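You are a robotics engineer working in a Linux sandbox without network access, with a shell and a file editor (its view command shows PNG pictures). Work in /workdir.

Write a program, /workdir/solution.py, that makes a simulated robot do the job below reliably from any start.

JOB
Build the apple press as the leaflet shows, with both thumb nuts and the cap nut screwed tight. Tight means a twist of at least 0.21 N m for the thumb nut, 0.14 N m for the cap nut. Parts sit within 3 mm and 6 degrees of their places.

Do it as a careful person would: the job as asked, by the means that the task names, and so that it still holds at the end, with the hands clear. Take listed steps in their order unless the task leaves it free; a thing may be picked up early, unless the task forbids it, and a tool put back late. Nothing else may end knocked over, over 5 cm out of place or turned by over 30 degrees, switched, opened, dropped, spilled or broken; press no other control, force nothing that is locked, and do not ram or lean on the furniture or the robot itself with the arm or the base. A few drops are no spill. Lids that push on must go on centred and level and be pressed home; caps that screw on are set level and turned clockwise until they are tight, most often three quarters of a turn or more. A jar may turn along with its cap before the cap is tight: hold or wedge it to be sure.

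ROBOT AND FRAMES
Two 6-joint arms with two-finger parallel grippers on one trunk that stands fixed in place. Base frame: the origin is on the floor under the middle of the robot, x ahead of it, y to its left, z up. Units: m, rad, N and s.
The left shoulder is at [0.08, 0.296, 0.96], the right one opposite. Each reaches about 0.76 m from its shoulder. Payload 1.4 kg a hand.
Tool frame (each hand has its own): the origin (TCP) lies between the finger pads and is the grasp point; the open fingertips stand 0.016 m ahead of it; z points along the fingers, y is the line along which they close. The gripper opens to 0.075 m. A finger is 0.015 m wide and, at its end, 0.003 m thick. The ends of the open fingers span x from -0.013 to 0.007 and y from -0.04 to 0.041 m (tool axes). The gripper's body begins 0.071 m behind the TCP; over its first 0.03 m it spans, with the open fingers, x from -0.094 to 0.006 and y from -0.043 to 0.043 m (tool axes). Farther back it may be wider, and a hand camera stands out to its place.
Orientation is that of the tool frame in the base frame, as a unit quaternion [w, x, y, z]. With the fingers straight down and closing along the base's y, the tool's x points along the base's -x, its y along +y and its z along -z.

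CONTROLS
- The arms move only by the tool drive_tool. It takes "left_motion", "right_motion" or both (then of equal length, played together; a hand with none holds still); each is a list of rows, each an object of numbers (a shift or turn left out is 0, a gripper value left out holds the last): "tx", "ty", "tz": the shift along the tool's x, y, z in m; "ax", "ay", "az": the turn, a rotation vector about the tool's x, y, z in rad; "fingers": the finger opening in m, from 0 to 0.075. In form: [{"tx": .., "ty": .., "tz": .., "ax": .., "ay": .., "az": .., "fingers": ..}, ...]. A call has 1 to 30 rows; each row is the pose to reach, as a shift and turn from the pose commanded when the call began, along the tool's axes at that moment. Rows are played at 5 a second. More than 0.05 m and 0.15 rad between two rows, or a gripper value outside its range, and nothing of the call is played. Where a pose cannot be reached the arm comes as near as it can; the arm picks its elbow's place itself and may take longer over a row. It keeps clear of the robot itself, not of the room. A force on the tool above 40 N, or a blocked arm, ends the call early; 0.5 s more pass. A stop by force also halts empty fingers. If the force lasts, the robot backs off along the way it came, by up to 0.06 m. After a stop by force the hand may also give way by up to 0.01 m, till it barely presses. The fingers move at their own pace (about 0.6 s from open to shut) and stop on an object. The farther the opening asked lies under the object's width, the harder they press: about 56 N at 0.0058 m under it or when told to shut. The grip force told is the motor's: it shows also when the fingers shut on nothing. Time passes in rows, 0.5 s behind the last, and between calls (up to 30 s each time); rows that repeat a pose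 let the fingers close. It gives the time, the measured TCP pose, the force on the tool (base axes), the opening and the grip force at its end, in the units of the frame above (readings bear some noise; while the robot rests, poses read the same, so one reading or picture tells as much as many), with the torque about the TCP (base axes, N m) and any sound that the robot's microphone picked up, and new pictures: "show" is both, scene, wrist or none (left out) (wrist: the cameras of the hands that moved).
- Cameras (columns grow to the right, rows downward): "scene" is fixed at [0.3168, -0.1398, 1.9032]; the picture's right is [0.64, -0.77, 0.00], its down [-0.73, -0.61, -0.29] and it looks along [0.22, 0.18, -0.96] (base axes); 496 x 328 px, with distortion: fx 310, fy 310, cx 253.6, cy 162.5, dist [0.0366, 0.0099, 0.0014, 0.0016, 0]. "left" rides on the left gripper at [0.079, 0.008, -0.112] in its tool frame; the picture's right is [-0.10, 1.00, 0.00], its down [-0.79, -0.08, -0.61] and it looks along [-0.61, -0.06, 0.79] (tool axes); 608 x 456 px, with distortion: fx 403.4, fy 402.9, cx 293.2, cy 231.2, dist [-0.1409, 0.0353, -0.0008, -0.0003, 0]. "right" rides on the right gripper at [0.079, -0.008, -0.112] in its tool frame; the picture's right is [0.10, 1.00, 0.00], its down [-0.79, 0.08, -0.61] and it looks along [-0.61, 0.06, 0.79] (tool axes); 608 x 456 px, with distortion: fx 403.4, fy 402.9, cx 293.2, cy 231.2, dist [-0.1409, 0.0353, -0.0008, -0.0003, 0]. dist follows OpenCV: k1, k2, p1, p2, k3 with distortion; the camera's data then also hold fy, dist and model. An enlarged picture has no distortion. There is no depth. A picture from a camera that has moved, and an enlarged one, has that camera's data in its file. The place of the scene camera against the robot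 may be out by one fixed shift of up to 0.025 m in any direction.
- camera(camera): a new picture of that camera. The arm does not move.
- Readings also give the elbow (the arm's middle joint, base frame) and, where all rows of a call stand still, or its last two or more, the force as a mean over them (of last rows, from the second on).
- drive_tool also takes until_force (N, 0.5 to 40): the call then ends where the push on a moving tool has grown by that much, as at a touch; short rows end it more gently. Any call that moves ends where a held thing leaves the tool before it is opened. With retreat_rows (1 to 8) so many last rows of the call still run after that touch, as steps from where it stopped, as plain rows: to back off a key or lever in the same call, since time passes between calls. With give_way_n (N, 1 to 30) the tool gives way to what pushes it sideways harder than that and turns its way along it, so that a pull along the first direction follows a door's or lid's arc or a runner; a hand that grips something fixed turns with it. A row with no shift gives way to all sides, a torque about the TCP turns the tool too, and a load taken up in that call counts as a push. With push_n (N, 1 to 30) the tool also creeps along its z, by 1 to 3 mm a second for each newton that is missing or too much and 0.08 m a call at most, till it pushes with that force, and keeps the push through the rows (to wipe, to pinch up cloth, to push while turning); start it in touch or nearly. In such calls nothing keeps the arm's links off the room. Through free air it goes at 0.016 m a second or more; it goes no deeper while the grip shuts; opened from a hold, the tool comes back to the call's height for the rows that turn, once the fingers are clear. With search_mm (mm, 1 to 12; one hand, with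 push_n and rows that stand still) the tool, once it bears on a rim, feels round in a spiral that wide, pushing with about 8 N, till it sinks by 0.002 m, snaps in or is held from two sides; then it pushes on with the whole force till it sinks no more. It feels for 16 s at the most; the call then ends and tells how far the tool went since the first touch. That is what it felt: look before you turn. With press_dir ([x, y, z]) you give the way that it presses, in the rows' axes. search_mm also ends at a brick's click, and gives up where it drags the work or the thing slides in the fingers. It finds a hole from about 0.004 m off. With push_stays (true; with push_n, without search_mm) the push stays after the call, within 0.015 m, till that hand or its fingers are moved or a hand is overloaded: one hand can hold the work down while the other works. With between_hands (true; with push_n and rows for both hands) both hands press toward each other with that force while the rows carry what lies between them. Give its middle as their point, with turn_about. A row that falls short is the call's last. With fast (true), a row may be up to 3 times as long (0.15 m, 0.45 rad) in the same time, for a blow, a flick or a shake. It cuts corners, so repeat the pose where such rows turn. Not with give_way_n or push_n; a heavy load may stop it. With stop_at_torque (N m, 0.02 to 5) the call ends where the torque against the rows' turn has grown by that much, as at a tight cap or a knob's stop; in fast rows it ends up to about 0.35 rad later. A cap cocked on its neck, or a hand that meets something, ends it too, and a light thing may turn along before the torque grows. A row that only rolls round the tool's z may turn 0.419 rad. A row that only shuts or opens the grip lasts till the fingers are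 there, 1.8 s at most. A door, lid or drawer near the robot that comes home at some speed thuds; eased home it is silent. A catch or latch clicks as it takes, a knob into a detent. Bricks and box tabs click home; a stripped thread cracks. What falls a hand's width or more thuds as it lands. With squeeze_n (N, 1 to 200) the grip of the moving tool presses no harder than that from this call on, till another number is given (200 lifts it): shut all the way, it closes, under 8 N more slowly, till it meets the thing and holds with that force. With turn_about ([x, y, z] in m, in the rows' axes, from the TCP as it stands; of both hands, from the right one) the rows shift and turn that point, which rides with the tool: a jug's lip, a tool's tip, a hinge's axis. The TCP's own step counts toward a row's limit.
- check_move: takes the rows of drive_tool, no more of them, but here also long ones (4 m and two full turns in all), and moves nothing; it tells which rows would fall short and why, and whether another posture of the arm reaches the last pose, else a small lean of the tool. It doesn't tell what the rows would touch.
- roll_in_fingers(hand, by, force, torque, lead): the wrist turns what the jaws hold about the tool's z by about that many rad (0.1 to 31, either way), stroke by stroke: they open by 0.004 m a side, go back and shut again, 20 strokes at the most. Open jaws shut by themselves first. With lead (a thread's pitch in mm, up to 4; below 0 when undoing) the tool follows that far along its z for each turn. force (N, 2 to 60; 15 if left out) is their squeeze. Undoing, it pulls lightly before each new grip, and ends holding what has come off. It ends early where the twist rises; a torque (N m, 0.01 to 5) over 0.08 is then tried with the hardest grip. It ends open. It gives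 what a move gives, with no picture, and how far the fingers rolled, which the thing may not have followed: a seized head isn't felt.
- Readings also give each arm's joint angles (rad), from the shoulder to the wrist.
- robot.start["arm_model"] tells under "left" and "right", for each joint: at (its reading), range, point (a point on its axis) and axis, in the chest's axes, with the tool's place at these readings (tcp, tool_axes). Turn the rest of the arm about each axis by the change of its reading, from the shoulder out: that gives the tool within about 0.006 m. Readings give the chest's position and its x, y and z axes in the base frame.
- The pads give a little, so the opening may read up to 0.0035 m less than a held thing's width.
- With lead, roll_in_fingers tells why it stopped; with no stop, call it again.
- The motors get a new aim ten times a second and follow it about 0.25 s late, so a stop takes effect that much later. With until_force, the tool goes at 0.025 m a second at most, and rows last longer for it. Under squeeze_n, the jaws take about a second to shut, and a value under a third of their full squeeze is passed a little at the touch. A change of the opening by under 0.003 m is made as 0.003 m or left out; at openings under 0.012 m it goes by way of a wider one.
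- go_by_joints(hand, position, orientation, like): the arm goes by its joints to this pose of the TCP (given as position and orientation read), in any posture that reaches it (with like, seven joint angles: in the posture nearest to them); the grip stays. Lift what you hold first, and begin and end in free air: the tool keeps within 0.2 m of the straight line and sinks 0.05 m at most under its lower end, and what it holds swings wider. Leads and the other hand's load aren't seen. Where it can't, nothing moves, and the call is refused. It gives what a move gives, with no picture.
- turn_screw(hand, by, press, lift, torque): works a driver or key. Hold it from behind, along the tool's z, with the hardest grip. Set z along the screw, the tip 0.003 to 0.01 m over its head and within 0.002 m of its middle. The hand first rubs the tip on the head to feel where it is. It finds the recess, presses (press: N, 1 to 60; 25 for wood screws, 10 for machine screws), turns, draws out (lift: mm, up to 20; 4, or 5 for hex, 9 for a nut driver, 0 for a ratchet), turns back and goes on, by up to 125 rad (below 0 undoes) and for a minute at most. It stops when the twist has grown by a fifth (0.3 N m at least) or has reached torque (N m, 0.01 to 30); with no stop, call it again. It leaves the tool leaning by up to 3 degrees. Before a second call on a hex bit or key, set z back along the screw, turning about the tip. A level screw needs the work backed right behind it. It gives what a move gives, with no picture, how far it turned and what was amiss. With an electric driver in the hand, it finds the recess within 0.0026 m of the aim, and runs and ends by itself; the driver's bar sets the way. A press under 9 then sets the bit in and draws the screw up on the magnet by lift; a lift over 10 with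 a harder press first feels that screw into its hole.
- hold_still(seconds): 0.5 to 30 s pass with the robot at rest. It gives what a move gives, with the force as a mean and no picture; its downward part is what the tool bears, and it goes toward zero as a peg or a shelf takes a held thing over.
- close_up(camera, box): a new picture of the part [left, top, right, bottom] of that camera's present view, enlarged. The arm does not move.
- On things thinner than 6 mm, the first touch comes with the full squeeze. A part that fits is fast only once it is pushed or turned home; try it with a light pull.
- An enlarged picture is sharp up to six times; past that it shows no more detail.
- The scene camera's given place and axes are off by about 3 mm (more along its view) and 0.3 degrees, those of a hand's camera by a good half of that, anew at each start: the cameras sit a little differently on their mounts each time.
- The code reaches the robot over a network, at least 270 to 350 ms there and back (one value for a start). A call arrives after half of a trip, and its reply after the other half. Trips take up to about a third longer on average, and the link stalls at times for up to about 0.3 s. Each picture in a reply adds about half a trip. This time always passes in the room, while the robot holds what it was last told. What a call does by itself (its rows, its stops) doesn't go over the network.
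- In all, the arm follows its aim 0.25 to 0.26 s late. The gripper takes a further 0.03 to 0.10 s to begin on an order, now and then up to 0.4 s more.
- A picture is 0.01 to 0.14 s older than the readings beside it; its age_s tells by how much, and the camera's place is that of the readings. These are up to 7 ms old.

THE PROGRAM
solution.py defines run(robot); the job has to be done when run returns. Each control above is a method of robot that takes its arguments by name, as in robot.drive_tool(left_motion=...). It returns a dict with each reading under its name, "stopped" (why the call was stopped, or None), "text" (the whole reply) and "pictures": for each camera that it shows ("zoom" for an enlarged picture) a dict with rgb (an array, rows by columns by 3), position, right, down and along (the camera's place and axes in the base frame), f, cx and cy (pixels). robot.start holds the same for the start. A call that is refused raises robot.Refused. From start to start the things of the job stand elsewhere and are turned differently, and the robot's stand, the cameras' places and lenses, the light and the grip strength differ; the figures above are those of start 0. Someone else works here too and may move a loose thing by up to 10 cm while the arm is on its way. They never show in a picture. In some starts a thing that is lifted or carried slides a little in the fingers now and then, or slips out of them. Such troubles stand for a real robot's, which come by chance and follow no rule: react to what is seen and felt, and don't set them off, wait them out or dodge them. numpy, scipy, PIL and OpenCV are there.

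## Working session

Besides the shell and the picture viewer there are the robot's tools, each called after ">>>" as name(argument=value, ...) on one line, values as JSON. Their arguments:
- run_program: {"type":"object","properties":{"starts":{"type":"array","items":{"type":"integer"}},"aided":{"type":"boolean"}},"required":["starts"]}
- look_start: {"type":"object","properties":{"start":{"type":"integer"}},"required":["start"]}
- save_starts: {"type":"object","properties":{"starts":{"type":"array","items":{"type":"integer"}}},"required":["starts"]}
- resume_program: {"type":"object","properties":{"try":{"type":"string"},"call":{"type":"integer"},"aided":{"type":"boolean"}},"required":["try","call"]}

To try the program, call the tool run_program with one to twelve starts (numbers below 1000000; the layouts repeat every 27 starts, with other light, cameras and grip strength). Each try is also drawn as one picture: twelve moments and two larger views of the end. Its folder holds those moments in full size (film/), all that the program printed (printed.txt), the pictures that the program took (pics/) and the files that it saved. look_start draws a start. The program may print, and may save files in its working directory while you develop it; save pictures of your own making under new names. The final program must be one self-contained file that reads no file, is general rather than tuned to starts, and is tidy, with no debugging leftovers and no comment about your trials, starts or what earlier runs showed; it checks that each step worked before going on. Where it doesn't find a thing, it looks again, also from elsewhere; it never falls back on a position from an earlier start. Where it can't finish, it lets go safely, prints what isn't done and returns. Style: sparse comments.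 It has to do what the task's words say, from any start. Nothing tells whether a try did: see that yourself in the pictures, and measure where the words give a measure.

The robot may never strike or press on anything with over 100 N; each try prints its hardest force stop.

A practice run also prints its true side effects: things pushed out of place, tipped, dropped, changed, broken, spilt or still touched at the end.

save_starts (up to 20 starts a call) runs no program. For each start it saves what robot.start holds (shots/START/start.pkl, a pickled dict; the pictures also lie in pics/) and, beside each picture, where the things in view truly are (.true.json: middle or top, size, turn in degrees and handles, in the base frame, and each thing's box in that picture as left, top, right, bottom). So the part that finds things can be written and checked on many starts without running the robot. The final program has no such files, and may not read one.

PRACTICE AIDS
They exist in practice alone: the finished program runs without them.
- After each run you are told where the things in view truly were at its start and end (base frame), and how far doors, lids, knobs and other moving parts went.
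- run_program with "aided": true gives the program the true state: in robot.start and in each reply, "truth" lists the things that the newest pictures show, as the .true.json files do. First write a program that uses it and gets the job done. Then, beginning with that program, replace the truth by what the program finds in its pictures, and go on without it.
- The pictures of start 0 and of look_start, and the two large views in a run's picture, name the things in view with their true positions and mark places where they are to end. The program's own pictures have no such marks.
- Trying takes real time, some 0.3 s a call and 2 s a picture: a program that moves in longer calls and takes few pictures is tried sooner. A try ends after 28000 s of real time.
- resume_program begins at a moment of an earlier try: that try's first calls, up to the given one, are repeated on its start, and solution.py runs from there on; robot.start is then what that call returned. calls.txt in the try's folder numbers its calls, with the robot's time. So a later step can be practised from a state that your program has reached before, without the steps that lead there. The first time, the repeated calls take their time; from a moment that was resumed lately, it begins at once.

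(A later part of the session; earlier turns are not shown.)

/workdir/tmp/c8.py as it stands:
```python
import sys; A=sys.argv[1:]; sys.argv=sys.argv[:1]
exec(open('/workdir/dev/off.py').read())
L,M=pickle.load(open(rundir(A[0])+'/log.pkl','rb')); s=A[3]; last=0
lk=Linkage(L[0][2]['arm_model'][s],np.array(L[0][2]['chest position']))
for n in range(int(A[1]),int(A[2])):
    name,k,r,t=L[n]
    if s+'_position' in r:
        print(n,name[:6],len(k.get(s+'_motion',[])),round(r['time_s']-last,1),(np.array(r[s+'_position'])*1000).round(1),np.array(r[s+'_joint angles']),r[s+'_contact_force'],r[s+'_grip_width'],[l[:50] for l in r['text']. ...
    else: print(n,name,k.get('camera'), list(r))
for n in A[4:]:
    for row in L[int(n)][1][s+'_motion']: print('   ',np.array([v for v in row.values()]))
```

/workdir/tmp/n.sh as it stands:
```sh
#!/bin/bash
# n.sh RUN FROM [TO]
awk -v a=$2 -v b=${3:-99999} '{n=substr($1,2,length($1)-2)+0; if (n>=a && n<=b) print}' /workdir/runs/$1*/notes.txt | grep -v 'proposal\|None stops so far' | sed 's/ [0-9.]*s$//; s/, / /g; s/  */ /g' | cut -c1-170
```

```bash
cd /workdir; tmp/n.sh 039_start70 285 300 | cut -c1-150; cd tmp/w1; python ../c8.py 039_start70 285 301 right 297 | cut -c1-170; cd /workdir;  tmp/n.sh 039_start70 330 353 | cut -c1-150
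```

```text
[285] 666s see right f1104 stand: n=176 q=0.71 s=3.0 ok [0.3 -0.5 -0.3 -0.3 -0.1 -0.1]
[285] 666s see right f1104 ring: n=139 q=0.80 s=1.4 ok [0.1 -0.2 0.2 -0.2 -0.2 -0.1]
[285] 666s see left f701 stand: n=120 q=0.76 s=2.0 ok [0.2 -1.1 0.4 -0.3 0.1 -0.1]
[285] 666s see left f701 ring: n=51 q=0.83 s=1.6 ok [-0.1 -0.4 0.0 0.2 0.1 0.1]
[285] 666s see right f1104 stave: n=127 q=0.76 s=0.6 ok [-0.2 0.0 0.3 0.4 0.1 0.3]
[285] 666s see left f701 stave: n=203 q=0.68 s=2.7 ok [0.8 -0.2 0.4 -0.0 -0.5 0.2]
[285] 666s error [0.3 0.4 0.4 0.5 -0.2 0.4] sd [0.203 0.484 0.288 0.282 0.137 0.243]
[285] 666s placed stave [0.3 0.4 0.4 0.5 -0.2 0.4]
[285] 666s STEP hoop
[285] 666s plan right hoop cost 3.8 pitch 48 width 2.8 [-0.063 0. 0.025]
[289] 685s see right f597 hoop: n=445 q=0.77 s=4.3 ok [5.5 -0.6 1.5 -0.4 0.1 0.1]
[292] 690s see right f617 hoop: n=455 q=0.78 s=5.9 ok [2.2 -2.9 0.6 -0.0 -0.0 -0.1]
[294] 694s reach miss [ -0.6 -4.7 -11.8] [0.5 -0.0 0.1]
[296] 698s reach miss [-6.9 -2.5 1.1] [1.0 1.1 -0.5]
[297] 700s drive_tool: stopped in row 5 (right hand): the force on the tool passed its limit at 40 N (the readings are from after the stop); the comma
[297] 700s SETBACK the right arm met something follow
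[299] 702s go_by_joints: stopped (right hand): the force on the tool passed its limit at 40 N (the readings are from after the stop); the commanded po
285 close_up left ['stopped', 'text', '1.74 times; it has an f, cx and cy of its own', 'truth', 'pictures']
286 drive_ 30 679.5 [ 566.5 -474.8 1092.4] [-0.208  0.689  0.     0.609  1.108  2.107  0.503] [-10.0, 1.8, -6.8] 0.0206 []
287 drive_ 15 4.0 [ 681.2 -519.9  814.2] [-0.244  1.304  0.     0.6    0.473  2.08   0.471] [-13.6, 4.3, 1.3] 0.0206 []
288 drive_ 2 1.3 [ 681.4 -520.1  814.3] [-0.244  1.304  0.     0.599  0.473  2.08   0.471] [-13.2, 4.0, 1.6] 0.0206 []
289 close_up right ['stopped', 'text', '1.48 times; it has an f, cx and cy of its own', 'truth', 'pictures']
290 drive_ 7 3.4 [ 679.6 -513.7  794.1] [-0.23   1.367  0.     0.539  0.506  2.098  0.464] [-11.7, 1.5, 0.4] 0.0206 []
291 drive_ 2 1.3 [ 679.7 -513.7  794.3] [-0.23   1.367  0.     0.538  0.506  2.1    0.464] [-11.3, 0.9, -0.3] 0.0206 []
292 close_up right ['stopped', 'text', '1.53 times; it has an f, cx and cy of its own', 'truth', 'pictures']
293 drive_ 7 3.3 [ 691.6 -512.8  770.9] [-0.227  1.457  0.     0.463  0.456  2.093  0.473] [9.9, -1.7, -2.1] 0.0206 []
294 drive_ 2 1.3 [ 691.7 -512.6  770.8] [-0.227  1.457  0.     0.463  0.454  2.091  0.473] [9.7, -2.4, -1.9] 0.0206 []
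295 drive_ 7 2.3 [ 685.8 -510.7  784.5] [-0.225  1.41   0.     0.494  0.496  2.093  0.471] [-4.2, -1.0, -1.9] 0.0206 []
296 drive_ 2 1.3 [ 685.8 -510.6  784.7] [-0.225  1.41   0.     0.492  0.496  2.093  0.471] [-4.4, -0.3, -2.2] 0.0206 []
297 drive_ 14 2.4 [ 690.6 -511.5  782.8] [-0.216  1.443  0.     0.45   0.482  2.136  0.489] [-16.8, 4.4, 4.2] 0.0206 ['stopped in row 5 (right hand): the force on the to'
298 go_by_ 0 1.1 [ 682.4 -509.8  767.6] [-0.215  1.44   0.     0.499  0.475  2.136  0.489] [-34.8, 7.6, 4.8] 0.0206 []
299 go_by_ 0 1.2 [ 677.4 -508.2  757.8] [-0.215  1.454  0.     0.499  0.489  2.138  0.489] [6.3, -1.5, -3.3] 0.0206 ['stopped (right hand): the force on the tool passed']
300 drive_ 0 4.7 [ 684.7 -509.7  768.7] [-0.215  1.449  0.     0.485  0.471  2.138  0.489] [11.0, -2.1, -0.5] 0.0206 []
    [ 0.023 -0.004  0.013  0.02   0.037 -0.021]
    [ 0.023 -0.002  0.014  0.018  0.037 -0.023]
    [ 0.069 -0.019  0.024  0.069  0.138 -0.088]
    [ 0.114 -0.038  0.03   0.12   0.238 -0.153]
    [ 0.157 -0.058  0.032  0.171  0.339 -0.218]
    [ 0.198 -0.08   0.03   0.222  0.439 -0.283]
    [ 0.236 -0.103  0.025  0.273  0.54  -0.348]
    [ 0.271 -0.126  0.016  0.324  0.64  -0.413]
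    [ 0.304 -0.15   0.005  0.376  0.74  -0.478]
    [ 0.333 -0.174 -0.01   0.427  0.841 -0.543]
    [ 0.359 -0.198 -0.026  0.478  0.941 -0.608]
    [ 0.381 -0.221 -0.045  0.529  1.041 -0.673]
    [ 0.381 -0.221 -0.045  0.529  1.041 -0.673]
    [ 0.381 -0.221 -0.045  0.529  1.041 -0.673]
[330] 776s see left f1041 stand: n=86 q=0.78 s=3.8 ok [0.1 0.6 0.1 0.4 0.0 0.2]
[330] 776s see left f1041 ring: n=16 q=0.71 s=6.2 BAD [1.6 -0.0 0.2 -1.0 -0.5 0.0]
[330] 776s see left f1041 stave: n=35 q=0.76 s=1.2 ok [0.2 -0.2 -0.1 -0.0 -0.2 0.0]
[330] 776s see left f1041 stave: n=117 q=0.35 s=6.1 BAD [0.4 0.3 0.5 -0.2 0.7 -0.0]
[330] 776s see left f1041 stave: n=113 q=0.77 s=0.8 ok [0.1 0.2 -0.1 0.1 0.1 0.2]
[330] 776s see left f1041 stave: n=101 q=0.62 s=1.9 ok [-0.3 -0.6 -0.1 -0.1 -0.1 -0.4]
[330] 776s see left f1041 stave: n=71 q=0.75 s=5.0 ok [0.0 -0.3 0.7 0.1 -0.8 -0.0]
[330] 776s see left f1041 stave: n=34 q=0.72 s=2.4 ok [0.3 -0.1 -0.7 -0.1 -0.8 -0.4]
[330] 776s see left f1041 stave: n=48 q=0.69 s=1.4 ok [0.2 0.1 0.3 -0.1 -0.1 -0.2]
[330] 776s see right f587 stand: n=62 q=0.84 s=2.0 ok [-0.3 1.8 0.3 0.5 0.0 0.3]
[330] 776s see right f587 stave: n=107 q=0.78 s=1.6 ok [1.1 -1.0 0.4 -0.2 -0.0 0.4]
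[330] 776s see right f587 stave: n=63 q=0.84 s=1.8 ok [0.1 0.3 -0.4 0.0 0.1 0.2]
[330] 776s see right f587 stave: n=71 q=0.83 s=0.8 ok [-0.1 -0.1 -0.1 0.0 0.0 0.2]
[330] 776s see left f1041 hoop: n=489 q=0.75 s=1.1 ok [0.2 -0.6 -0.0 0.1 -0.0 -0.2]
[330] 776s see right f587 hoop: n=418 q=0.81 s=2.7 ok [0.0 0.9 0.4 -0.2 -0.2 -0.1]
[330] 776s error [-2.9 6.7 16.9 1.3 0.3 0.1] sd [0.298 0.371 0.153 0.133 0.127 0.208]
[330] 776s trim [-3.0 6.8 -0.0 1.4 0.4 0.1] at 1.4
[331] 781s nudge [ 0. 0. 0. -34.8 -11. 4.1] [ 0. 0. -4.1 10. 0. -1.1]
[331] 781s trim [-3.7 7.6 -0.0 1.7 0.6 0.1] at 1.5
[332] 783s nudge [ 0. 0. 0. -39.5 -11.1 4.3] [ 0. 0. -1.3 0.8 0. -0.2]
[332] 783s trim [-3.5 7.4 -0.0 1.7 0.6 0.1] at 1.9
[333] 785s nudge [ 0. 0. 0. -38.6 -11.1 4.3] [ 0. 0. 0. -1.6 0. 2.9]
[333] 785s trim [-3.5 7.3 -0.0 1.6 0.7 0.2] at 2.0
[334] 787s nudge [ 0. 0. 0. -36.6 -11.2 0. ] [ 0. 0.2 -2.4 2.4 -7.1 0. ]
[334] 787s trim [-4.5 6.3 -0.0 1.5 1.0 -0.1] at 2.6
[335] 789s nudge [ 0. 0. 0. -36.1 -4.2 0. ] [ 0. 0.4 -0.1 0. 0. 0. ]
[335] 789s trim [-4.5 6.3 -0.0 1.5 1.0 -0.1] at 2.5
[336] 791s nudge [ 0. 0. 0. -36. -4.2 0. ] [ 0. 0. 0.4 -1.5 0. 0. ]
[336] 791s trim [-4.4 6.1 -0.0 1.4 0.9 -0.1] at 2.6
[337] 793s nudge [ 0. 0. 0. -35. -4.2 0. ] [ 0. 0.3 -1.7 2.2 0. 0. ]
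[337] 793s trim [-4.4 6.1 -0.0 1.5 1.0 -0.1] at 2.8
[338] 795s nudge [ 0. 0. 0. -35.1 -4.2 0. ] [ 0. 0. 1. -2.4 -0.6 0. ]
[338] 795s trim [-4.3 5.9 -0.0 1.4 0.9 -0.1] at 2.8
[339] 797s nudge [ 0. 0. 0. -33.9 -3.6 0. ] [ 0. 0. 0. 0.3 -0.9 0. ]
[339] 797s trim [-4.5 5.8 -0.0 1.4 1.0 -0.1] at 2.7
[340] 799s nudge [ 0. 0. 0. -34.2 -2.7 0. ] [ 0. 0.6 -1.4 1.6 -1.6 0. ]
[342] 799s see left f1044 stand: n=81 q=0.75 s=4.4 ok [0.4 -0.1 -0.5 0.2 0.1 -0.1]
[342] 799s see left f1044 stave: n=37 q=0.77 s=1.3 ok [0.4 -0.1 0.1 -0.1 -0.2 0.1]
[342] 799s see left f1044 stave: n=125 q=0.43 s=7.6 BAD [0.8 0.9 1.1 0.3 0.4 -0.6]
[342] 799s see left f1044 stave: n=111 q=0.75 s=0.7 ok [-0.0 0.0 0.0 0.0 0.2 0.1]
[342] 799s see left f1044 stave: n=107 q=0.55 s=1.2 BAD [0.3 0.1 0.0 -0.1 -0.2 -0.1]
[342] 799s see left f1044 stave: n=66 q=0.69 s=4.4 ok [0.1 -0.0 -0.1 -0.3 1.2 -0.0]
[342] 799s see left f1044 stave: n=41 q=0.72 s=3.2 ok [0.3 0.3 0.0 -0.7 -0.4 0.1]
[342] 799s see left f1044 stave: n=12 q=0.58 s=1.3 BAD [-0.5 -0.2 -0.3 0.3 0.1 0.6]
[342] 799s see left f1044 stave: n=43 q=0.64 s=1.1 BAD [0.2 -0.2 0.3 -0.0 -0.1 0.0]
[342] 799s see right f587 stand: n=64 q=0.83 s=1.8 ok [0.2 0.6 0.6 0.4 0.0 0.2]
[342] 799s see right f587 stave: n=107 q=0.70 s=1.2 ok [0.6 -0.4 0.1 -0.2 -0.0 0.2]
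[342] 799s see right f587 stave: n=73 q=0.81 s=1.0 ok [0.6 0.4 0.1 0.1 -0.1 0.0]
[342] 799s see right f587 stave: n=75 q=0.83 s=1.4 ok [0.2 -0.1 -0.2 -0.1 -0.0 -0.1]
[342] 799s see left f1044 hoop: n=490 q=0.74 s=4.7 ok [-0.0 0.1 -0.4 0.2 0.5 -0.1]
[342] 799s see right f587 hoop: n=418 q=0.82 s=2.3 ok [-0.4 0.4 -0.1 -0.2 -0.1 0.0]
[342] 799s error [-4.3 5.5 17.5 1.2 1.2 -0.2] sd [0.318 0.369 0.157 0.131 0.129 0.239]
[342] 799s trim [-4.5 5.7 -0.0 1.4 1.4 -0.2] at 2.0
[343] 804s nudge [ 0. 0. 0. -32.6 -2.6 -3.7] [ 0. 0. 0.2 1.1 0. -9.2]
[343] 804s trim [-4.1 5.5 -0.0 1.5 1.1 -0.5] at 2.2
[344] 806s nudge [ 0. 0. 0. -33.8 -2.7 5.3] [ 0. 0. 0.5 -1.2 1.7 3.8]
[344] 806s trim [-4.0 5.8 -0.0 1.5 1.1 -0.3] at 2.0
[345] 808s nudge [ 0. 0. 0. -32.8 -4.5 0. ] [ 0. 0.2 -0.8 1. -3. 0. ]
[345] 808s trim [-4.5 5.4 -0.0 1.4 1.2 -0.4] at 2.1
[346] 810s nudge [ 0. 0. 0. -32.9 -1.5 0. ] [ 0. 1.4 -2.7 2.8 0. 0. ]
[346] 810s trim [-4.4 5.4 -0.0 1.5 1.3 -0.4] at 2.0
[347] 812s nudge [ 0. 0. 0. -32.5 -1.5 0. ] [ 0. 0. 0. 0. -2.1 0. ]
[347] 812s trim [-4.8 5.1 -0.0 1.4 1.4 -0.5] at 2.1
[348] 814s nudge [ 0. 0. 0. -32.5 0. 0. ] [-0.2 0. 3.5 -2.5 3.4 0. ]
[348] 814s trim [-4.4 5.8 -0.0 1.5 1.2 -0.4] at 1.1
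[349] 816s nudge [ 0. 0. 0. -34.1 -3.2 0. ] [-0.8 1.5 -6.6 7.2 -4.3 -3.8]
[349] 816s trim [-4.5 5.3 -0.0 1.5 1.4 -0.6] at 2.1
[350] 818s nudge [ 0. -17.5 19.1 -57.3 0. 8.1] [ 0. -6.7 26.9 -37.6 1.2 1.6]
[350] 818s trim [-3.6 4.7 -0.0 0.7 0.6 -0.5] at 0.5
[351] 820s nudge [ 0. -13.8 0. -29.9 -1.6 6.7] [-0.7 0. -3.3 1.6 -1.2 5.7]
[351] 820s trim [-3.5 4.6 -0.0 0.6 0.9 -0.3] at 1.3
[352] 822s nudge [ 0. -12.3 0. -27.1 -2.2 0. ] [ 0. 0. -4.2 10.1 0. 0. ]
[353] 824s swung to 7.5 0.5 [-2.0 2.1 14.9 0.6 0.8 -0.7]
```

```bash
cd /workdir; wc -l src/*.py; cat go.sh build.sh; cat src/a_math.py src/f_arm.py
```

```text
   119 src/a_math.py
   156 src/b_shapes.py
   151 src/c_parts.py
   188 src/d_vision.py
   122 src/e_world.py
   455 src/f_arm.py
    98 src/g_see.py
   162 src/h_find.py
   260 src/i_plan.py
   343 src/j_handle.py
   134 src/j_screw.py
   264 src/k_job.py
    12 src/l_run.py
  2464 total
#!/bin/bash
# go.sh UNTIL [RUN STEPNAME]: development build that stops after a step, optionally resuming after one
cd /workdir
if [ -n "$2" ]; then CK=$(ls /workdir/runs/$2*/ck_*_$3.pkl | head -1); echo $CK; else CK=""; fi
echo -e "\nUNTIL = '$1'\nRESUME = '$CK'" > tmp/cfg.py
./build.sh tmp/cfg.py dev/steps.py $4
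#!/bin/bash
# build.sh [extra files]: development build; build.sh final: the program alone
cd /workdir
if [ "$1" = final ]; then cat src/*.py | grep -v '# dev$' > solution.py; else (echo "__name__='sol'"; cat src/*.py "$@" dev/wrap.py) > solution.py; fi
python -c "import ast;ast.parse(open('/workdir/solution.py').read())"
"""Builds the apple press.

Every part is measured by fitting an edge model to the pictures. One Kalman filter
holds the poses of the parts together with the calibration of the arms and cameras.
"""
from contextlib import suppress
from itertools import product

import cv2
import numpy as np
from scipy.linalg import block_diag
from scipy.spatial import ConvexHull
from scipy.spatial.distance import cdist

MM = 0.001
DEG = np.pi / 180
TABLE = 0.74
UP = np.array([0.0, 0.0, 1.0])
DOWN = np.diag([-1.0, 1.0, -1.0])


class Setback(Exception):
    """A step did not work out and may be tried again."""


class Lost(Setback):
    def __init__(self, body):
        super().__init__(f'the {body.name} is not where it was')
        self.body = body


# ---------------------------------------------------------------- geometry

def turn(v):
    return cv2.Rodrigues(np.array(v, float))[0]


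def unturn(R):
    return cv2.Rodrigues(np.ascontiguousarray(R))[0].ravel()


def pose(R=np.eye(3), p=(0, 0, 0)):
    T = np.eye(4)
    T[:3, :3], T[:3, 3] = R, p
    return T


def flat(x=0.0, y=0.0, z=0.0, yaw=0.0):
    return pose(turn([0, 0, yaw]), (x, y, z))


def leaning(p, heading, pitch):
    """A tool pose whose fingers lean from straight down toward the heading."""
    return pose(turn([0, 0, heading]) @ turn([0, -pitch, 0]) @ DOWN, p)


def moved(T, by):
    return pose(T[:3, :3], T[:3, 3] + by)


def inv(T):
    return pose(T[:3, :3].T, -T[:3, :3].T @ T[:3, 3])


def exp(x):
    return pose(turn(x[3:]), x[:3])


def log(T):
    return np.r_[T[:3, 3], unturn(T[:3, :3])]


def between(A, B, t):
    R = turn(t * unturn(B[:3, :3] @ A[:3, :3].T)) @ A[:3, :3]
    return pose(R, A[:3, 3] + t * (B[:3, 3] - A[:3, 3]))


def adjoint(T):
    R, A = T[:3, :3], np.zeros((6, 6))
    A[:3, :3] = A[3:, 3:] = R
    A[:3, 3:] = np.cross(T[:3, 3], R.T).T
    return A


def apply(T, P):
    return P @ T[:3, :3].T + T[:3, 3]


def norm(v):
    return np.linalg.norm(v, axis=-1)


def yaw_of(T):
    return np.arctan2(T[1, 0], T[0, 0])


def tilt_of(T):
    return np.arccos(np.clip(T[2, 2], -1, 1))


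def wrap(a, period=2 * np.pi):
    return (a + period / 2) % period - period / 2


def from_quaternion(q):
    w, v = q[0], np.array(q[1:], float)
    return turn(2 * np.arctan2(norm(v), w) * v / max(norm(v), 1e-12))


def to_quaternion(R):
    v = unturn(R)
    return [float(c) for c in np.r_[np.cos(norm(v) / 2), v * np.sinc(norm(v) / (2 * np.pi)) / 2]]


def spread(xy, z, tilt, yaw):
    """Covariance of a pose from its deviations in mm and degrees."""
    return np.diag(np.r_[np.broadcast_to(xy, 2) * MM, z * MM, np.broadcast_to(tilt, 2) * DEG, yaw * DEG] ** 2)


# ---------------------------------------------------------------- the arms

JOINTS = [0, 1, 3, 4, 5, 6]
STIFFNESS = np.array([80, 80, 80, 10, 10, 10.0])
FRICTION = np.array([5.5, 5, 7, 7, 9.5, 10]) * 1e-3
BACKLASH = np.array([3.8, 1.4, 0.4, 0.3, 1.2, 1.2]) * 1e-3
WANDER = np.array([2.4, 1.6, 2.0, 2.0, 1.6, 1.6]) * 1e-3
SPRING = np.array([0, 0.5, 3.5, 2.5, 0.5, 0.5]) * 1e-3
SCATTER = np.array([3, 6, 5, 4.5, 2.5, 2.5]) * 1e-3
SHOULDER = np.eye(6)[1]
PITCHING = np.array([0, 1, 1, 1, 0, 0])
STRAIGHT_ELBOW = 0.24
ELBOW_ROOM = 0.095
PARKS = [(0.27, 0.36, 1.0), (0.22, 0.46, 1.03)]
OPEN = 75 * MM
SHORT = 'fell short'
HANDS = {}


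def hand(opening):
    key = int(round(opening / MM))
    if key not in HANDS:
        HANDS[key] = hand_shape(key)
    return HANDS[key]


class Linkage:
    """Closed-form kinematics; links in the arm's plane are complex numbers."""

    def __init__(self, model, chest):
        q, self.range = np.array(model['at'])[JOINTS], np.array(model['range'])[JOINTS]
        if model['axis'][0][2] > 0:
            mirror, zero = np.array([-1, 1, 1, 1, -1, -1]), np.array([0, 0, 0, 0, np.pi, 0])
            q, self.range = zero + mirror * q, np.sort(zero + mirror * self.range.T, 0).T
        self.range[2, 0] = STRAIGHT_ELBOW + 0.1
        points = np.array(model['point'])[JOINTS] + chest
        self.foot, plane = points[0], turn([0, 0, -q[0]])
        points, axis = (points - self.foot) @ plane, np.array(model['axis'])[JOINTS[4]] @ plane
        points[4] += axis * ((points[5] - points[4]) @ axis)
        c = points[:, 0] + 1j * points[:, 2]
        self.shoulder, self.links = c[1], np.diff(c[1:5]) * np.exp(1j * np.cumsum(q[1:4]))
        self.start = pose(np.array(model['tool_axes']).T, np.array(model['tcp']) + chest)
        self.tool = (self.start[:3, 3] - self.foot - plane @ (points[4] * [1, 0, 1])) @ self.start[:3, :3]

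    def forward(self, q):
        """The tool's pose from the foot, and each joint's point and axis."""
        plane, pitch = turn([0, 0, -q[0]]), np.cumsum(q[1:4])
        c = np.cumsum(np.r_[0, self.shoulder, self.links * np.exp(-1j * pitch), 0])
        points = np.c_[c.real, np.zeros(6), c.imag] @ plane.T
        R = plane @ turn([0, pitch[2] - np.pi, 0]) @ turn([q[4] - np.pi / 2, 0, 0])
        axes = np.array([-UP, plane[:, 1], plane[:, 1], plane[:, 1], R[:, 0], R[:, 2]])
        R = R @ turn([0, 0, q[5]]) @ DOWN
        return pose(R, points[5] + R @ self.tool), points, axes

    def inverse(self, T):
        """Joint angles for a pose from the foot, and by how far it is out of reach."""
        wrist = T[:3, 3] - T[:3, :3] @ self.tool
        heading = np.arctan2(wrist[1], wrist[0])
        M = turn([0, 0, -heading]) @ T[:3, :3] @ DOWN
        pitch = np.pi + np.arctan2(M[0, 2], M[2, 2])
        upper, fore, neck = self.links
        span = np.hypot(wrist[0], wrist[1]) + 1j * wrist[2] - neck * np.exp(-1j * pitch) - self.shoulder
        bend = np.arccos(np.clip((abs(span) ** 2 - abs(upper) ** 2 - abs(fore) ** 2) / (2 * abs(upper * fore)), -1, 1))
        elbow = bend + np.angle(fore / upper)
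        shoulder = np.angle((upper + fore * np.exp(-1j * elbow)) / span)
        q = [-heading, shoulder, elbow, pitch - shoulder - elbow, np.arccos(np.clip(M[1, 2], -1, 1)),
             np.arctan2(M[1, 0], M[1, 1])]
        return np.array(q), max(abs(span) - abs(upper) - abs(fore), 0)


class Arm(Frame):
    """An arm's calibration, and moves that allow for its friction, play and softness."""

    def __init__(self, world, robot, side):
        start = robot.start
        self.world, self.robot, self.side, self.parent = world, robot, side, None
        self.sign = 1 if side == 'left' else -1
        self.linkage = Linkage(start['arm_model'][side], np.array(start['chest position']))
        self.offsets, self.wander = np.zeros(6), np.zeros(6)
        self.base, self.end = pose(p=self.linkage.foot), pose()
        sd = np.r_[[0.025, 0.035, 0.035, 0.045, 0.03, 0.03], WANDER, [4 * MM] * 3, [0.01] * 3, [3 * MM] * 3, [0.02] * 3]
        self.states = world.add(self, np.diag(sd ** 2))
        picture = start['pictures'][side]
        self.mount = inv(self.linkage.start) @ camera_pose(picture)
        self.camera = Frame(world, self, self.mount, spread(1.7, 1.7, 0.25, 0.25))
        self.camera.name, self.camera.lens = side, Lens(picture)
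        self.hand = Body(world, side + ' hand', hand(OPEN), self, pose(), np.zeros((6, 6)))
        self.q, self.play, self.drive = None, np.zeros(6), np.zeros(6)
        self.friction, self.bias, self.run = np.ones(6), np.array([0, -0.1, -0.05, 0, 0, 0]), np.zeros(6)
        self.doubt = np.tile(np.diag([0.2, 0.2]) ** 2, (6, 1, 1))
        self.extra = np.zeros((2, 6))
        self.held, self.adrift = None, False
        self.gripped = self.slide = self.origin = None
        self.take_readings(start)
        self.command = self.q.copy()
        world.arms.append(self)

    # -- where it is

    @property
    def angles(self):
        return self.q - BACKLASH * self.play

    @property
    def T(self):
        return self.place(self.angles)

    def place(self, q):
        return self.base @ self.linkage.forward(q + self.offsets + self.wander)[0] @ self.end

    def solve(self, T):
        """Joint angles for a true pose, and how much room they leave to the limits."""
        q, short = self.linkage.inverse(inv(self.base) @ T @ inv(self.end))
        q = q - self.offsets - self.wander
        room = min((q - self.linkage.range[:, 0]).min(), (self.linkage.range[:, 1] - q).min())
        return q, min(room, -10 * short) if short else room

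    def jacobian(self):
        T, points, axes = self.linkage.forward(self.angles + self.offsets + self.wander)
        T = T @ self.end
        joints = np.c_[np.cross(axes, T[:3, 3] - points) @ T[:3, :3], axes @ T[:3, :3]].T
        J = np.zeros((6, len(self.world.P)))
        J[:, self.states] = np.c_[joints, joints, adjoint(inv(T)), np.eye(6)]
        return J

    def correct(self, dx):
        self.offsets, self.wander = self.offsets + dx[:6], self.wander + dx[6:12]
        self.base, self.end = self.base @ exp(dx[12:18]), self.end @ exp(dx[18:])

    def forget(self, share):
        """Part of the small error that the calibration cannot explain is drawn anew."""
        i, keep, P = slice(self.states.start + 6, self.states.start + 12), np.sqrt(np.ones(6) - share), self.world.P
        self.wander = self.wander * keep
        P[i] *= keep[:, None]
        P[:, i] *= keep
        P[i, i] += np.diag(share * WANDER ** 2)

    def balls(self, q=None):
        """Spheres that cover the arm behind the gripper's body."""
        T, points, _ = self.linkage.forward((self.angles if q is None else q) + self.offsets)
        wrist = apply(T @ self.end, np.array([[-44, 0, -100], [-44, 0, -135], [82, 0, -118], [50, 0, -112]]) * MM)
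        links = np.vstack([np.linspace(points[k], points[k + 1], 5)[1:] for k in (1, 2)])
        centres = np.vstack([wrist, links, points[4], points[4] + 0.04 * (T[:3, :3] @ [-1, 0, 0])])
        return apply(self.base, centres), np.r_[32, 32, 18, 8, [42] * 8, 38, 34] * MM

    def take_readings(self, reply):
        T = pose(from_quaternion(reply[self.side + '_orientation']), reply[self.side + '_position'])
        q = self.linkage.inverse(moved(T, -self.linkage.foot))[0]
        if self.q is not None:
            self.play = np.clip(self.play + (q - self.q) / BACKLASH, -1, 1)
        self.q, self.width = q, reply[self.side + '_grip_width']
        self.hand.shape, self.shut = hand(self.width), reply[self.side + '_grasp_force'] > 5

    # -- moving

    def give(self, q, force, point, torque=(0, 0, 0)):
        """How far the joints must be led for the hand to exert a force at a point of the tool."""
        T, points, axes = self.linkage.forward(q + self.offsets)
        return (np.cross(axes, apply(T, point) - points) @ force + axes @ np.array(torque, float)) / STIFFNESS

    def drag(self, q, load):
        """The lead that overcomes each joint's friction, which grows with its load."""
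        T, points, axes = self.linkage.forward(q + self.offsets)
        centres = [(points[1] + points[2]) / 2, (points[2] + points[3]) / 2, points[4], apply(T, np.array([-0.03, 0, -0.08]))]
        masses = np.array([[1.4, 1, 0.8, 0.8]] * 2 + [[0, 1, 0.8, 0.8], [0, 0, 0.8, 0.8]] + [[0, 0, 0, 0.8]] * 2)
        weight = 9.81 * np.cross(axes, masses @ centres - masses.sum(1)[:, None] * points)[:, 2]
        return FRICTION + 0.145 * np.abs(weight / STIFFNESS + load)

    def load(self, q):
        """The lead that carries what the hand holds."""
        if not self.held:
            return np.zeros(6)
        return self.give(q, 9.81 * self.held.mass * UP, apply(self.held.rel, self.held.shape.centre))

    def commands(self, start, path, lead=None):
        """What to ask of the joints so that they keep to a path; lead is added to press on something."""
        rows = []
        for k, (q, step) in enumerate(zip(path, np.diff([start] + list(path), axis=0))):
            self.drive = np.clip(self.drive + step / 0.0015, -1, 1)
            self.run = np.where(self.run * self.drive < 0, 0, self.run) + step
            load = self.load(q) + (0 if lead is None else lead[k])
            rows.append(q + load + BACKLASH * self.drive + self.drag(q, load) * (self.friction * self.drive + self.bias))
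        return rows

    def follow(self, path, fingers=None, lead=None, hold=2, **options):
        steps, rows = np.diff([self.angles] + list(path), axis=0), self.commands(self.angles, path, lead)
        # A call that ends with the command far ahead of the hand is taken for a blocked one.
        slack, load = norm((self.place(rows[-1]) - self.place(path[-1]))[:3, 3]) > 0.065, self.load(path[-1])
        rest = path[-1] + load + self.drag(path[-1], load) * (self.bias + 0.5 * self.friction * PITCHING)
        reply = self.send(rows + rows[-1:] * hold + [rows[-1], rows[-1], rest] * int(slack), fingers, **options)
        if lead is None and not (reply['stopped'] or slack) and np.abs(path[-1] - self.angles).max() > 0.02:
            reply = self.send(rows[-1:] * 2)
        if lead is None and reply['stopped'] == SHORT:
            self.command = self.q + load + self.drag(self.q, load) * (self.friction * self.drive + self.bias)
        elif lead is None and reply['stopped']:
            raise Setback(f'the {self.side} arm met something')
        travel, sure = np.abs(steps).sum(), (self.run * self.drive > 0.012) & (np.abs(self.drive) == 1)
        self.forget(np.r_[0.1 if travel < 0.2 and sure[0] else 0.6, [1 - np.exp(-travel / 0.5) * 0.95] * 5])
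        self.extra *= np.exp(-travel)
        if lead is None and not self.adrift:
            self.play = np.where(sure, self.drive, self.play)
            miss = (path[-1] - self.angles) / self.drag(path[-1], load)
            self.learn(sure & (np.abs(steps.sum(0)) > 0.004), miss, travel)
        if slack:
            self.drive, self.run = np.zeros(6), np.zeros(6)
        return reply

    def nudge(self, step, lead=0.0):
        """Turns some joints a little; all end with their command in the middle of their friction."""
        way, goal, joints = np.sign(step), self.angles + step, np.arange(6)
        side, load = (way > 0).astype(int), self.load(goal)
        drag = self.drag(goal, load + lead)
        rest = np.where(way == 0, self.q, goal + BACKLASH * way) + load + drag * self.bias
        rest = np.where((way == 0) & (self.drive == 0), self.command, rest)
        led = rest + lead + way * (drag * self.friction + SPRING + self.extra[side, joints])
        first = np.where(way == 0, rest, (self.command + led) / 2)
        reply = self.send([first] + [led] * 3 + [rest] if way.any() else [rest])
        self.drive, self.run = np.zeros(6), np.zeros(6)
        self.forget(np.r_[0.3 * abs(way[0]), [0.03] * 5])
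        short = (goal - self.angles) * way
        if not np.any(lead):
            more = np.clip(0.35 * short, -0.005, 0.003) + 0.001 * (short > 0.7 * np.abs(step))
            self.extra[side, joints] = np.minimum(self.extra[side, joints] + more, 0.016)
        return reply

    def learn(self, sure, miss, travel):
        """Tracks each joint's friction and sag from how far it fell short."""
        for j in range(6):
            P, h = self.doubt[j], np.array([self.drive[j], 1.0])
            P += np.eye(2) * 0.015 ** 2 * (1 + 2 * travel)
            if sure[j] and abs(miss[j]) < 1.2:
                gain = P @ h / (h @ P @ h + 0.25 ** 2)
                self.friction[j] += gain[0] * miss[j]
                self.bias[j] += gain[1] * miss[j]
                P -= np.outer(gain, h @ P)

    def send(self, commands, fingers=None, **options):
        rows, openings, (low, high) = [], [], self.linkage.range.T
        for q, opening in zip(commands, np.broadcast_to(fingers, len(commands))):
            last, q = rows[-1] if rows else self.command, np.clip(q, low - 0.02, high)
            step = log(inv(self.linkage.forward(last)[0]) @ self.linkage.forward(q)[0])
            n = int(max(norm(step[:3]) / 0.047, norm(step[3:]) / 0.14) / (3 if options.get('fast') else 1)) + 1
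            rows += list(np.linspace(last, q, n + 1)[1:])
            openings += [{} if opening is None else {'fingers': float(opening)}] * n
        for i in range(0, len(rows), 30):
            origin = inv(self.linkage.forward(self.command)[0])
            motion = [dict(zip(('tx', 'ty', 'tz', 'ax', 'ay', 'az'), map(float, log(origin @ self.linkage.forward(q)[0]))),
                           **opening) for q, opening in zip(rows[i:i + 30], openings[i:])]
            reply = self.robot.drive_tool(**{self.side + '_motion': motion}, **options)
            self.command = rows[i:i + 30][-1]
            self.world.take_readings(reply)
            if reply['stopped']:
                for arm in self.world.arms:
                    arm.command, arm.drive, arm.adrift = arm.q.copy(), np.zeros(6), True
            elif self.side + ' hand out of reach' in reply['text']:
                reply['stopped'], self.adrift = SHORT, True
            if reply['stopped']:
                break
        if self.held and reply['stopped']:
            self.world.take_readings(self.robot.hold_still(seconds=0.8))
        if self.held and self.width < self.gripped / 2:
            body, self.held = self.held, None
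            body.attach(None)
            raise Lost(body)
        return reply

    def anchor(self):
        """After a stop the commanded pose is known only roughly, so it is set anew."""
        if self.adrift:
            T = moved(self.linkage.forward(self.command)[0], self.linkage.foot)
            with suppress(self.robot.Refused):
                self.world.take_readings(self.robot.go_by_joints(hand=self.side, position=T[:3, 3].tolist(),
                                                                 orientation=to_quaternion(T[:3, :3])))
                self.adrift = False

    def timed(self, waypoints, speed=1.0):
        """Rows along the waypoints, with rounded corners and a soft start and stop."""
        def cost(Q):
            T = [self.linkage.forward(q)[0] for q in Q]
            steps = np.array([log(inv(A) @ B) for A, B in zip(T, T[1:])])
            return np.max([norm(steps[:, :3]) / 0.04, norm(steps[:, 3:]) / 0.12,
                           np.abs(np.diff(Q, axis=0)).max(1) / 0.15], 0) + 1e-6

        def resample(Q, at):
            along = np.r_[0, np.cumsum(cost(Q))]
            return np.array([np.interp(at(along[-1]), along, column) for column in Q.T]).T

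        def profile(length):
            n = int(np.ceil(min(length / speed + 2.5, np.sqrt(10 * length / speed) + 9 * (length > 2.5 * speed))))
            k = np.arange(n) + 0.5
            v = np.minimum(np.minimum(k, n - k) / 2.5, 1)
            return length * np.cumsum(v) / v.sum()

        Q = resample(np.array(waypoints), lambda length: np.linspace(0, length, int(2 * length) + 6))
        for _ in range(3):
            Q[1:-1] = (Q[:-2] + 2 * Q[1:-1] + Q[2:]) / 4
        return resample(Q, profile)

    def line(self, goal, speed=0.4):
        n = int(norm(goal[:3, 3] - self.T[:3, 3]) / 0.01) + 2
        solved = [self.solve(between(self.T, goal, t)) for t in np.linspace(0, 1, n)]
        if min(room for _, room in solved[1:]) < -0.02:
            raise Setback('out of reach')
        return self.timed([q for q, _ in solved], speed)

    def glide(self, goal, speed=0.4, **options):
        return self.follow(self.line(goal, speed), **options)

    def rise(self, height, speed=0.4):
        """Goes straight up, as far as the reach allows."""
        self.anchor()
        while height > 0.005 and self.solve(moved(self.T, height * UP))[1] < -0.01:
            height -= 0.005
        return self.glide(moved(self.T, height * UP), speed)

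    def steer(self, point, goal):
        """A short move of a point of the tool, for which the two hand joints rest."""
        ways = np.array([[1, 0, 0, 0, 0, 0], [0, 1, 0, -1, 0, 0], [0, 0, 1, -1, 0, 0]], float)
        q, start, path = self.angles, apply(self.T, point), []
        for share in np.linspace(0, 1, int(norm(goal - start) / 0.004) + 3)[1:]:
            for _ in range(2):
                at = apply(self.place(q), point)
                J = np.array([apply(self.place(q + 1e-4 * way), point) - at for way in ways]).T / 1e-4
                q = q + np.linalg.solve(J, start + share * (goal - start) - at) @ ways
            path.append(q)
        if (q - self.angles)[0] * self.drive[0] < 0 and abs(q - self.angles)[0] < 0.0012:
            path = [np.r_[self.angles[0], q[1:]] for q in path]
        self.drive[4:] = 0
        return self.follow(path)

    def push(self, path, forces, point, **options):
        return self.follow(path, lead=self.leads(path, forces, point), **options)

    def leads(self, path, forces, point):
        return [self.give(q, force, point) for q, force in zip(path, np.broadcast_to(forces, (len(path), 3)))]

    def relax(self):
        self.drive = np.ones(6)
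        return self.nudge(np.zeros(6))

    def grip(self, opening):
        return self.send([self.command], opening)

    # -- keeping clear

    def cover(self, q, opening, held, step):
        """Points and spheres that stand for the arm and what it holds."""
        T, shape = self.place(q), self.hand.shape if opening is None else hand(opening)
        centres, radii = self.balls(q)
        P = [apply(T, shape.skin(step))]
        if held is None and self.held:
            held = self.held.shape, self.held.rel
        if held:
            P.append(apply(T @ held[1], held[0].skin(9 * MM)))
        P = np.vstack(P)
        return np.vstack([P, centres]), np.r_[np.zeros(len(P)), radii]

    def clearance(self, q, opening=None, ignore=(), cap=0.03, held=None):
        """The least gap to the table and to the things on it."""
        P, sizes = self.cover(q, opening, held, (7 if cap > 0.01 else 4) * MM)
        gap = min(cap, (P[:, 2] - sizes).min() - self.world.floor)
        low, high = (P - sizes[:, None]).min(0), (P + sizes[:, None]).max(0)
        for body in self.world.bodies:
            if body is not self.held and body not in ignore:
                B = body.T
                middle = apply(B, body.shape.centre)
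                if norm(np.clip(middle, low, high) - middle) < body.shape.radius + cap:
                    near = norm(P - middle) < body.shape.radius + cap + sizes
                    gap = min(gap, body.shape.distance(apply(inv(B), P[near]), sizes[near], cap))
        return gap

    def apart(self, q, opening=None, theirs=None):
        """The least gap to the other arm."""
        A, a = self.cover(q, opening, None, 0.02)
        B, b = self.other.cover(self.other.angles if theirs is None else theirs, None, None, 0.02)
        return (cdist(A, B) - a[:, None] - b).min()

    @property
    def other(self):
        return self.world.arms[self.world.arms[0] is self]

    def raised(self, q, height, back=0.0):
        """The same hand higher up, drawn in as far as the reach demands."""
        T = self.place(q)
        inward = (self.linkage.foot - T[:3, 3]) * [1, 1, 0]
        back = np.clip(norm((apply(T, self.mount[:3, 3]) - self.linkage.foot)[:2]) - 0.13, 0, back)
        for pull in back + np.arange(0, 0.2, 0.02):
            new, room = self.solve(moved(T, height * UP + pull * inward / norm(inward)))
            if room > 0.02:
                return new
        return q - [0, 2 * height, 0, 0, 0, 0]

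    def route(self, goal, opening=None, margin=0.018, detours=0):
        self.anchor()
        start = self.angles
        ends = [(self.place(q), max(self.clearance(q, opening), -0.004) - 0.003) for q in (start, goal)]
        z, chance = np.array([T[2, 3] for T, _ in ends]), np.random.default_rng(0)
        shy = min([ELBOW_ROOM] + [self.apart(q, opening) - 0.005 for q in (start, goal)[:1 + bool(detours)]])

        def free(path):
            Q = np.vstack([start, path])
            Q = np.vstack([Q[1:-1], (Q[1:] + Q[:-1]) / 2])
            for q in chance.permutation(Q):
                p = self.place(q)[:3, 3]
                need = min([margin] + [gap + 0.12 * max(norm(p - T[:3, 3]) - 0.03, 0) for T, gap in ends])
                if self.clearance(q, opening, cap=margin + MM) < need or self.apart(q, opening) < shy:
                    return False
            return True

        plans = [[start, goal]]
        for back in (0, 0.06, 0.14):
            for extra in (0, 0.03, 0.06, 0.1, 0.15, 0.2):
                heights = z.max() + extra - z
                plans.append([start, self.raised(start, heights[0], back), self.raised(goal, heights[1], back), goal])
                if back:
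                    plans.append([start, self.raised(start, heights[0])] + plans[-1][1:3]
                                 + [self.raised(goal, heights[1]), goal])
        for _ in range(detours):
            shares, moves = np.r_[0, np.sort(chance.random(2)), 1], 0.2 * chance.random((4, 2)) ** [[2], [1], [1], [2]]
            plans.append([start, *(self.raised(start + t * (goal - start), *move) for t, move in zip(shares, moves)), goal])
        plans.sort(key=lambda plan: np.abs(np.diff(plan, axis=0)).max(1).sum())
        for plan in plans:
            path = self.timed(plan)
            if free(path):
                return path
        return None

    def travel(self, goal, fingers=None, alone=False):
        (q, room), opening = self.solve(goal), max(fingers or 0, self.width)
        if room < 0:
            raise Setback('out of reach')
        path = self.route(q, opening)
        for place in () if alone or self.other.shut else PARKS:
            if path is None:
                with suppress(Setback):
                    self.other.park(place, alone=True)
                path = self.route(q, opening)
        for margin, detours in ((0.014, 50), (0.006, 150)):
            path = self.route(q, opening, margin, detours) if path is None else path
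        if path is None:
            raise Setback('no free way')
        self.follow(path, fingers)
        if norm((self.T - goal)[:3, 3]) > 0.025:
            raise Setback(f'the {self.side} arm fell short')

    def park(self, place=PARKS[0], alone=False):
        goal = leaning(np.array(place) * [1, self.sign, 1], self.sign * 15 * DEG, 10 * DEG)
        if np.abs(self.solve(goal)[0] - self.angles).max() > 0.1:
            self.travel(goal, alone=alone)

    def make_room(self, poses):
        if min(self.apart(self.solve(T)[0]) for T in poses) < ELBOW_ROOM:
            self.other.park()
```

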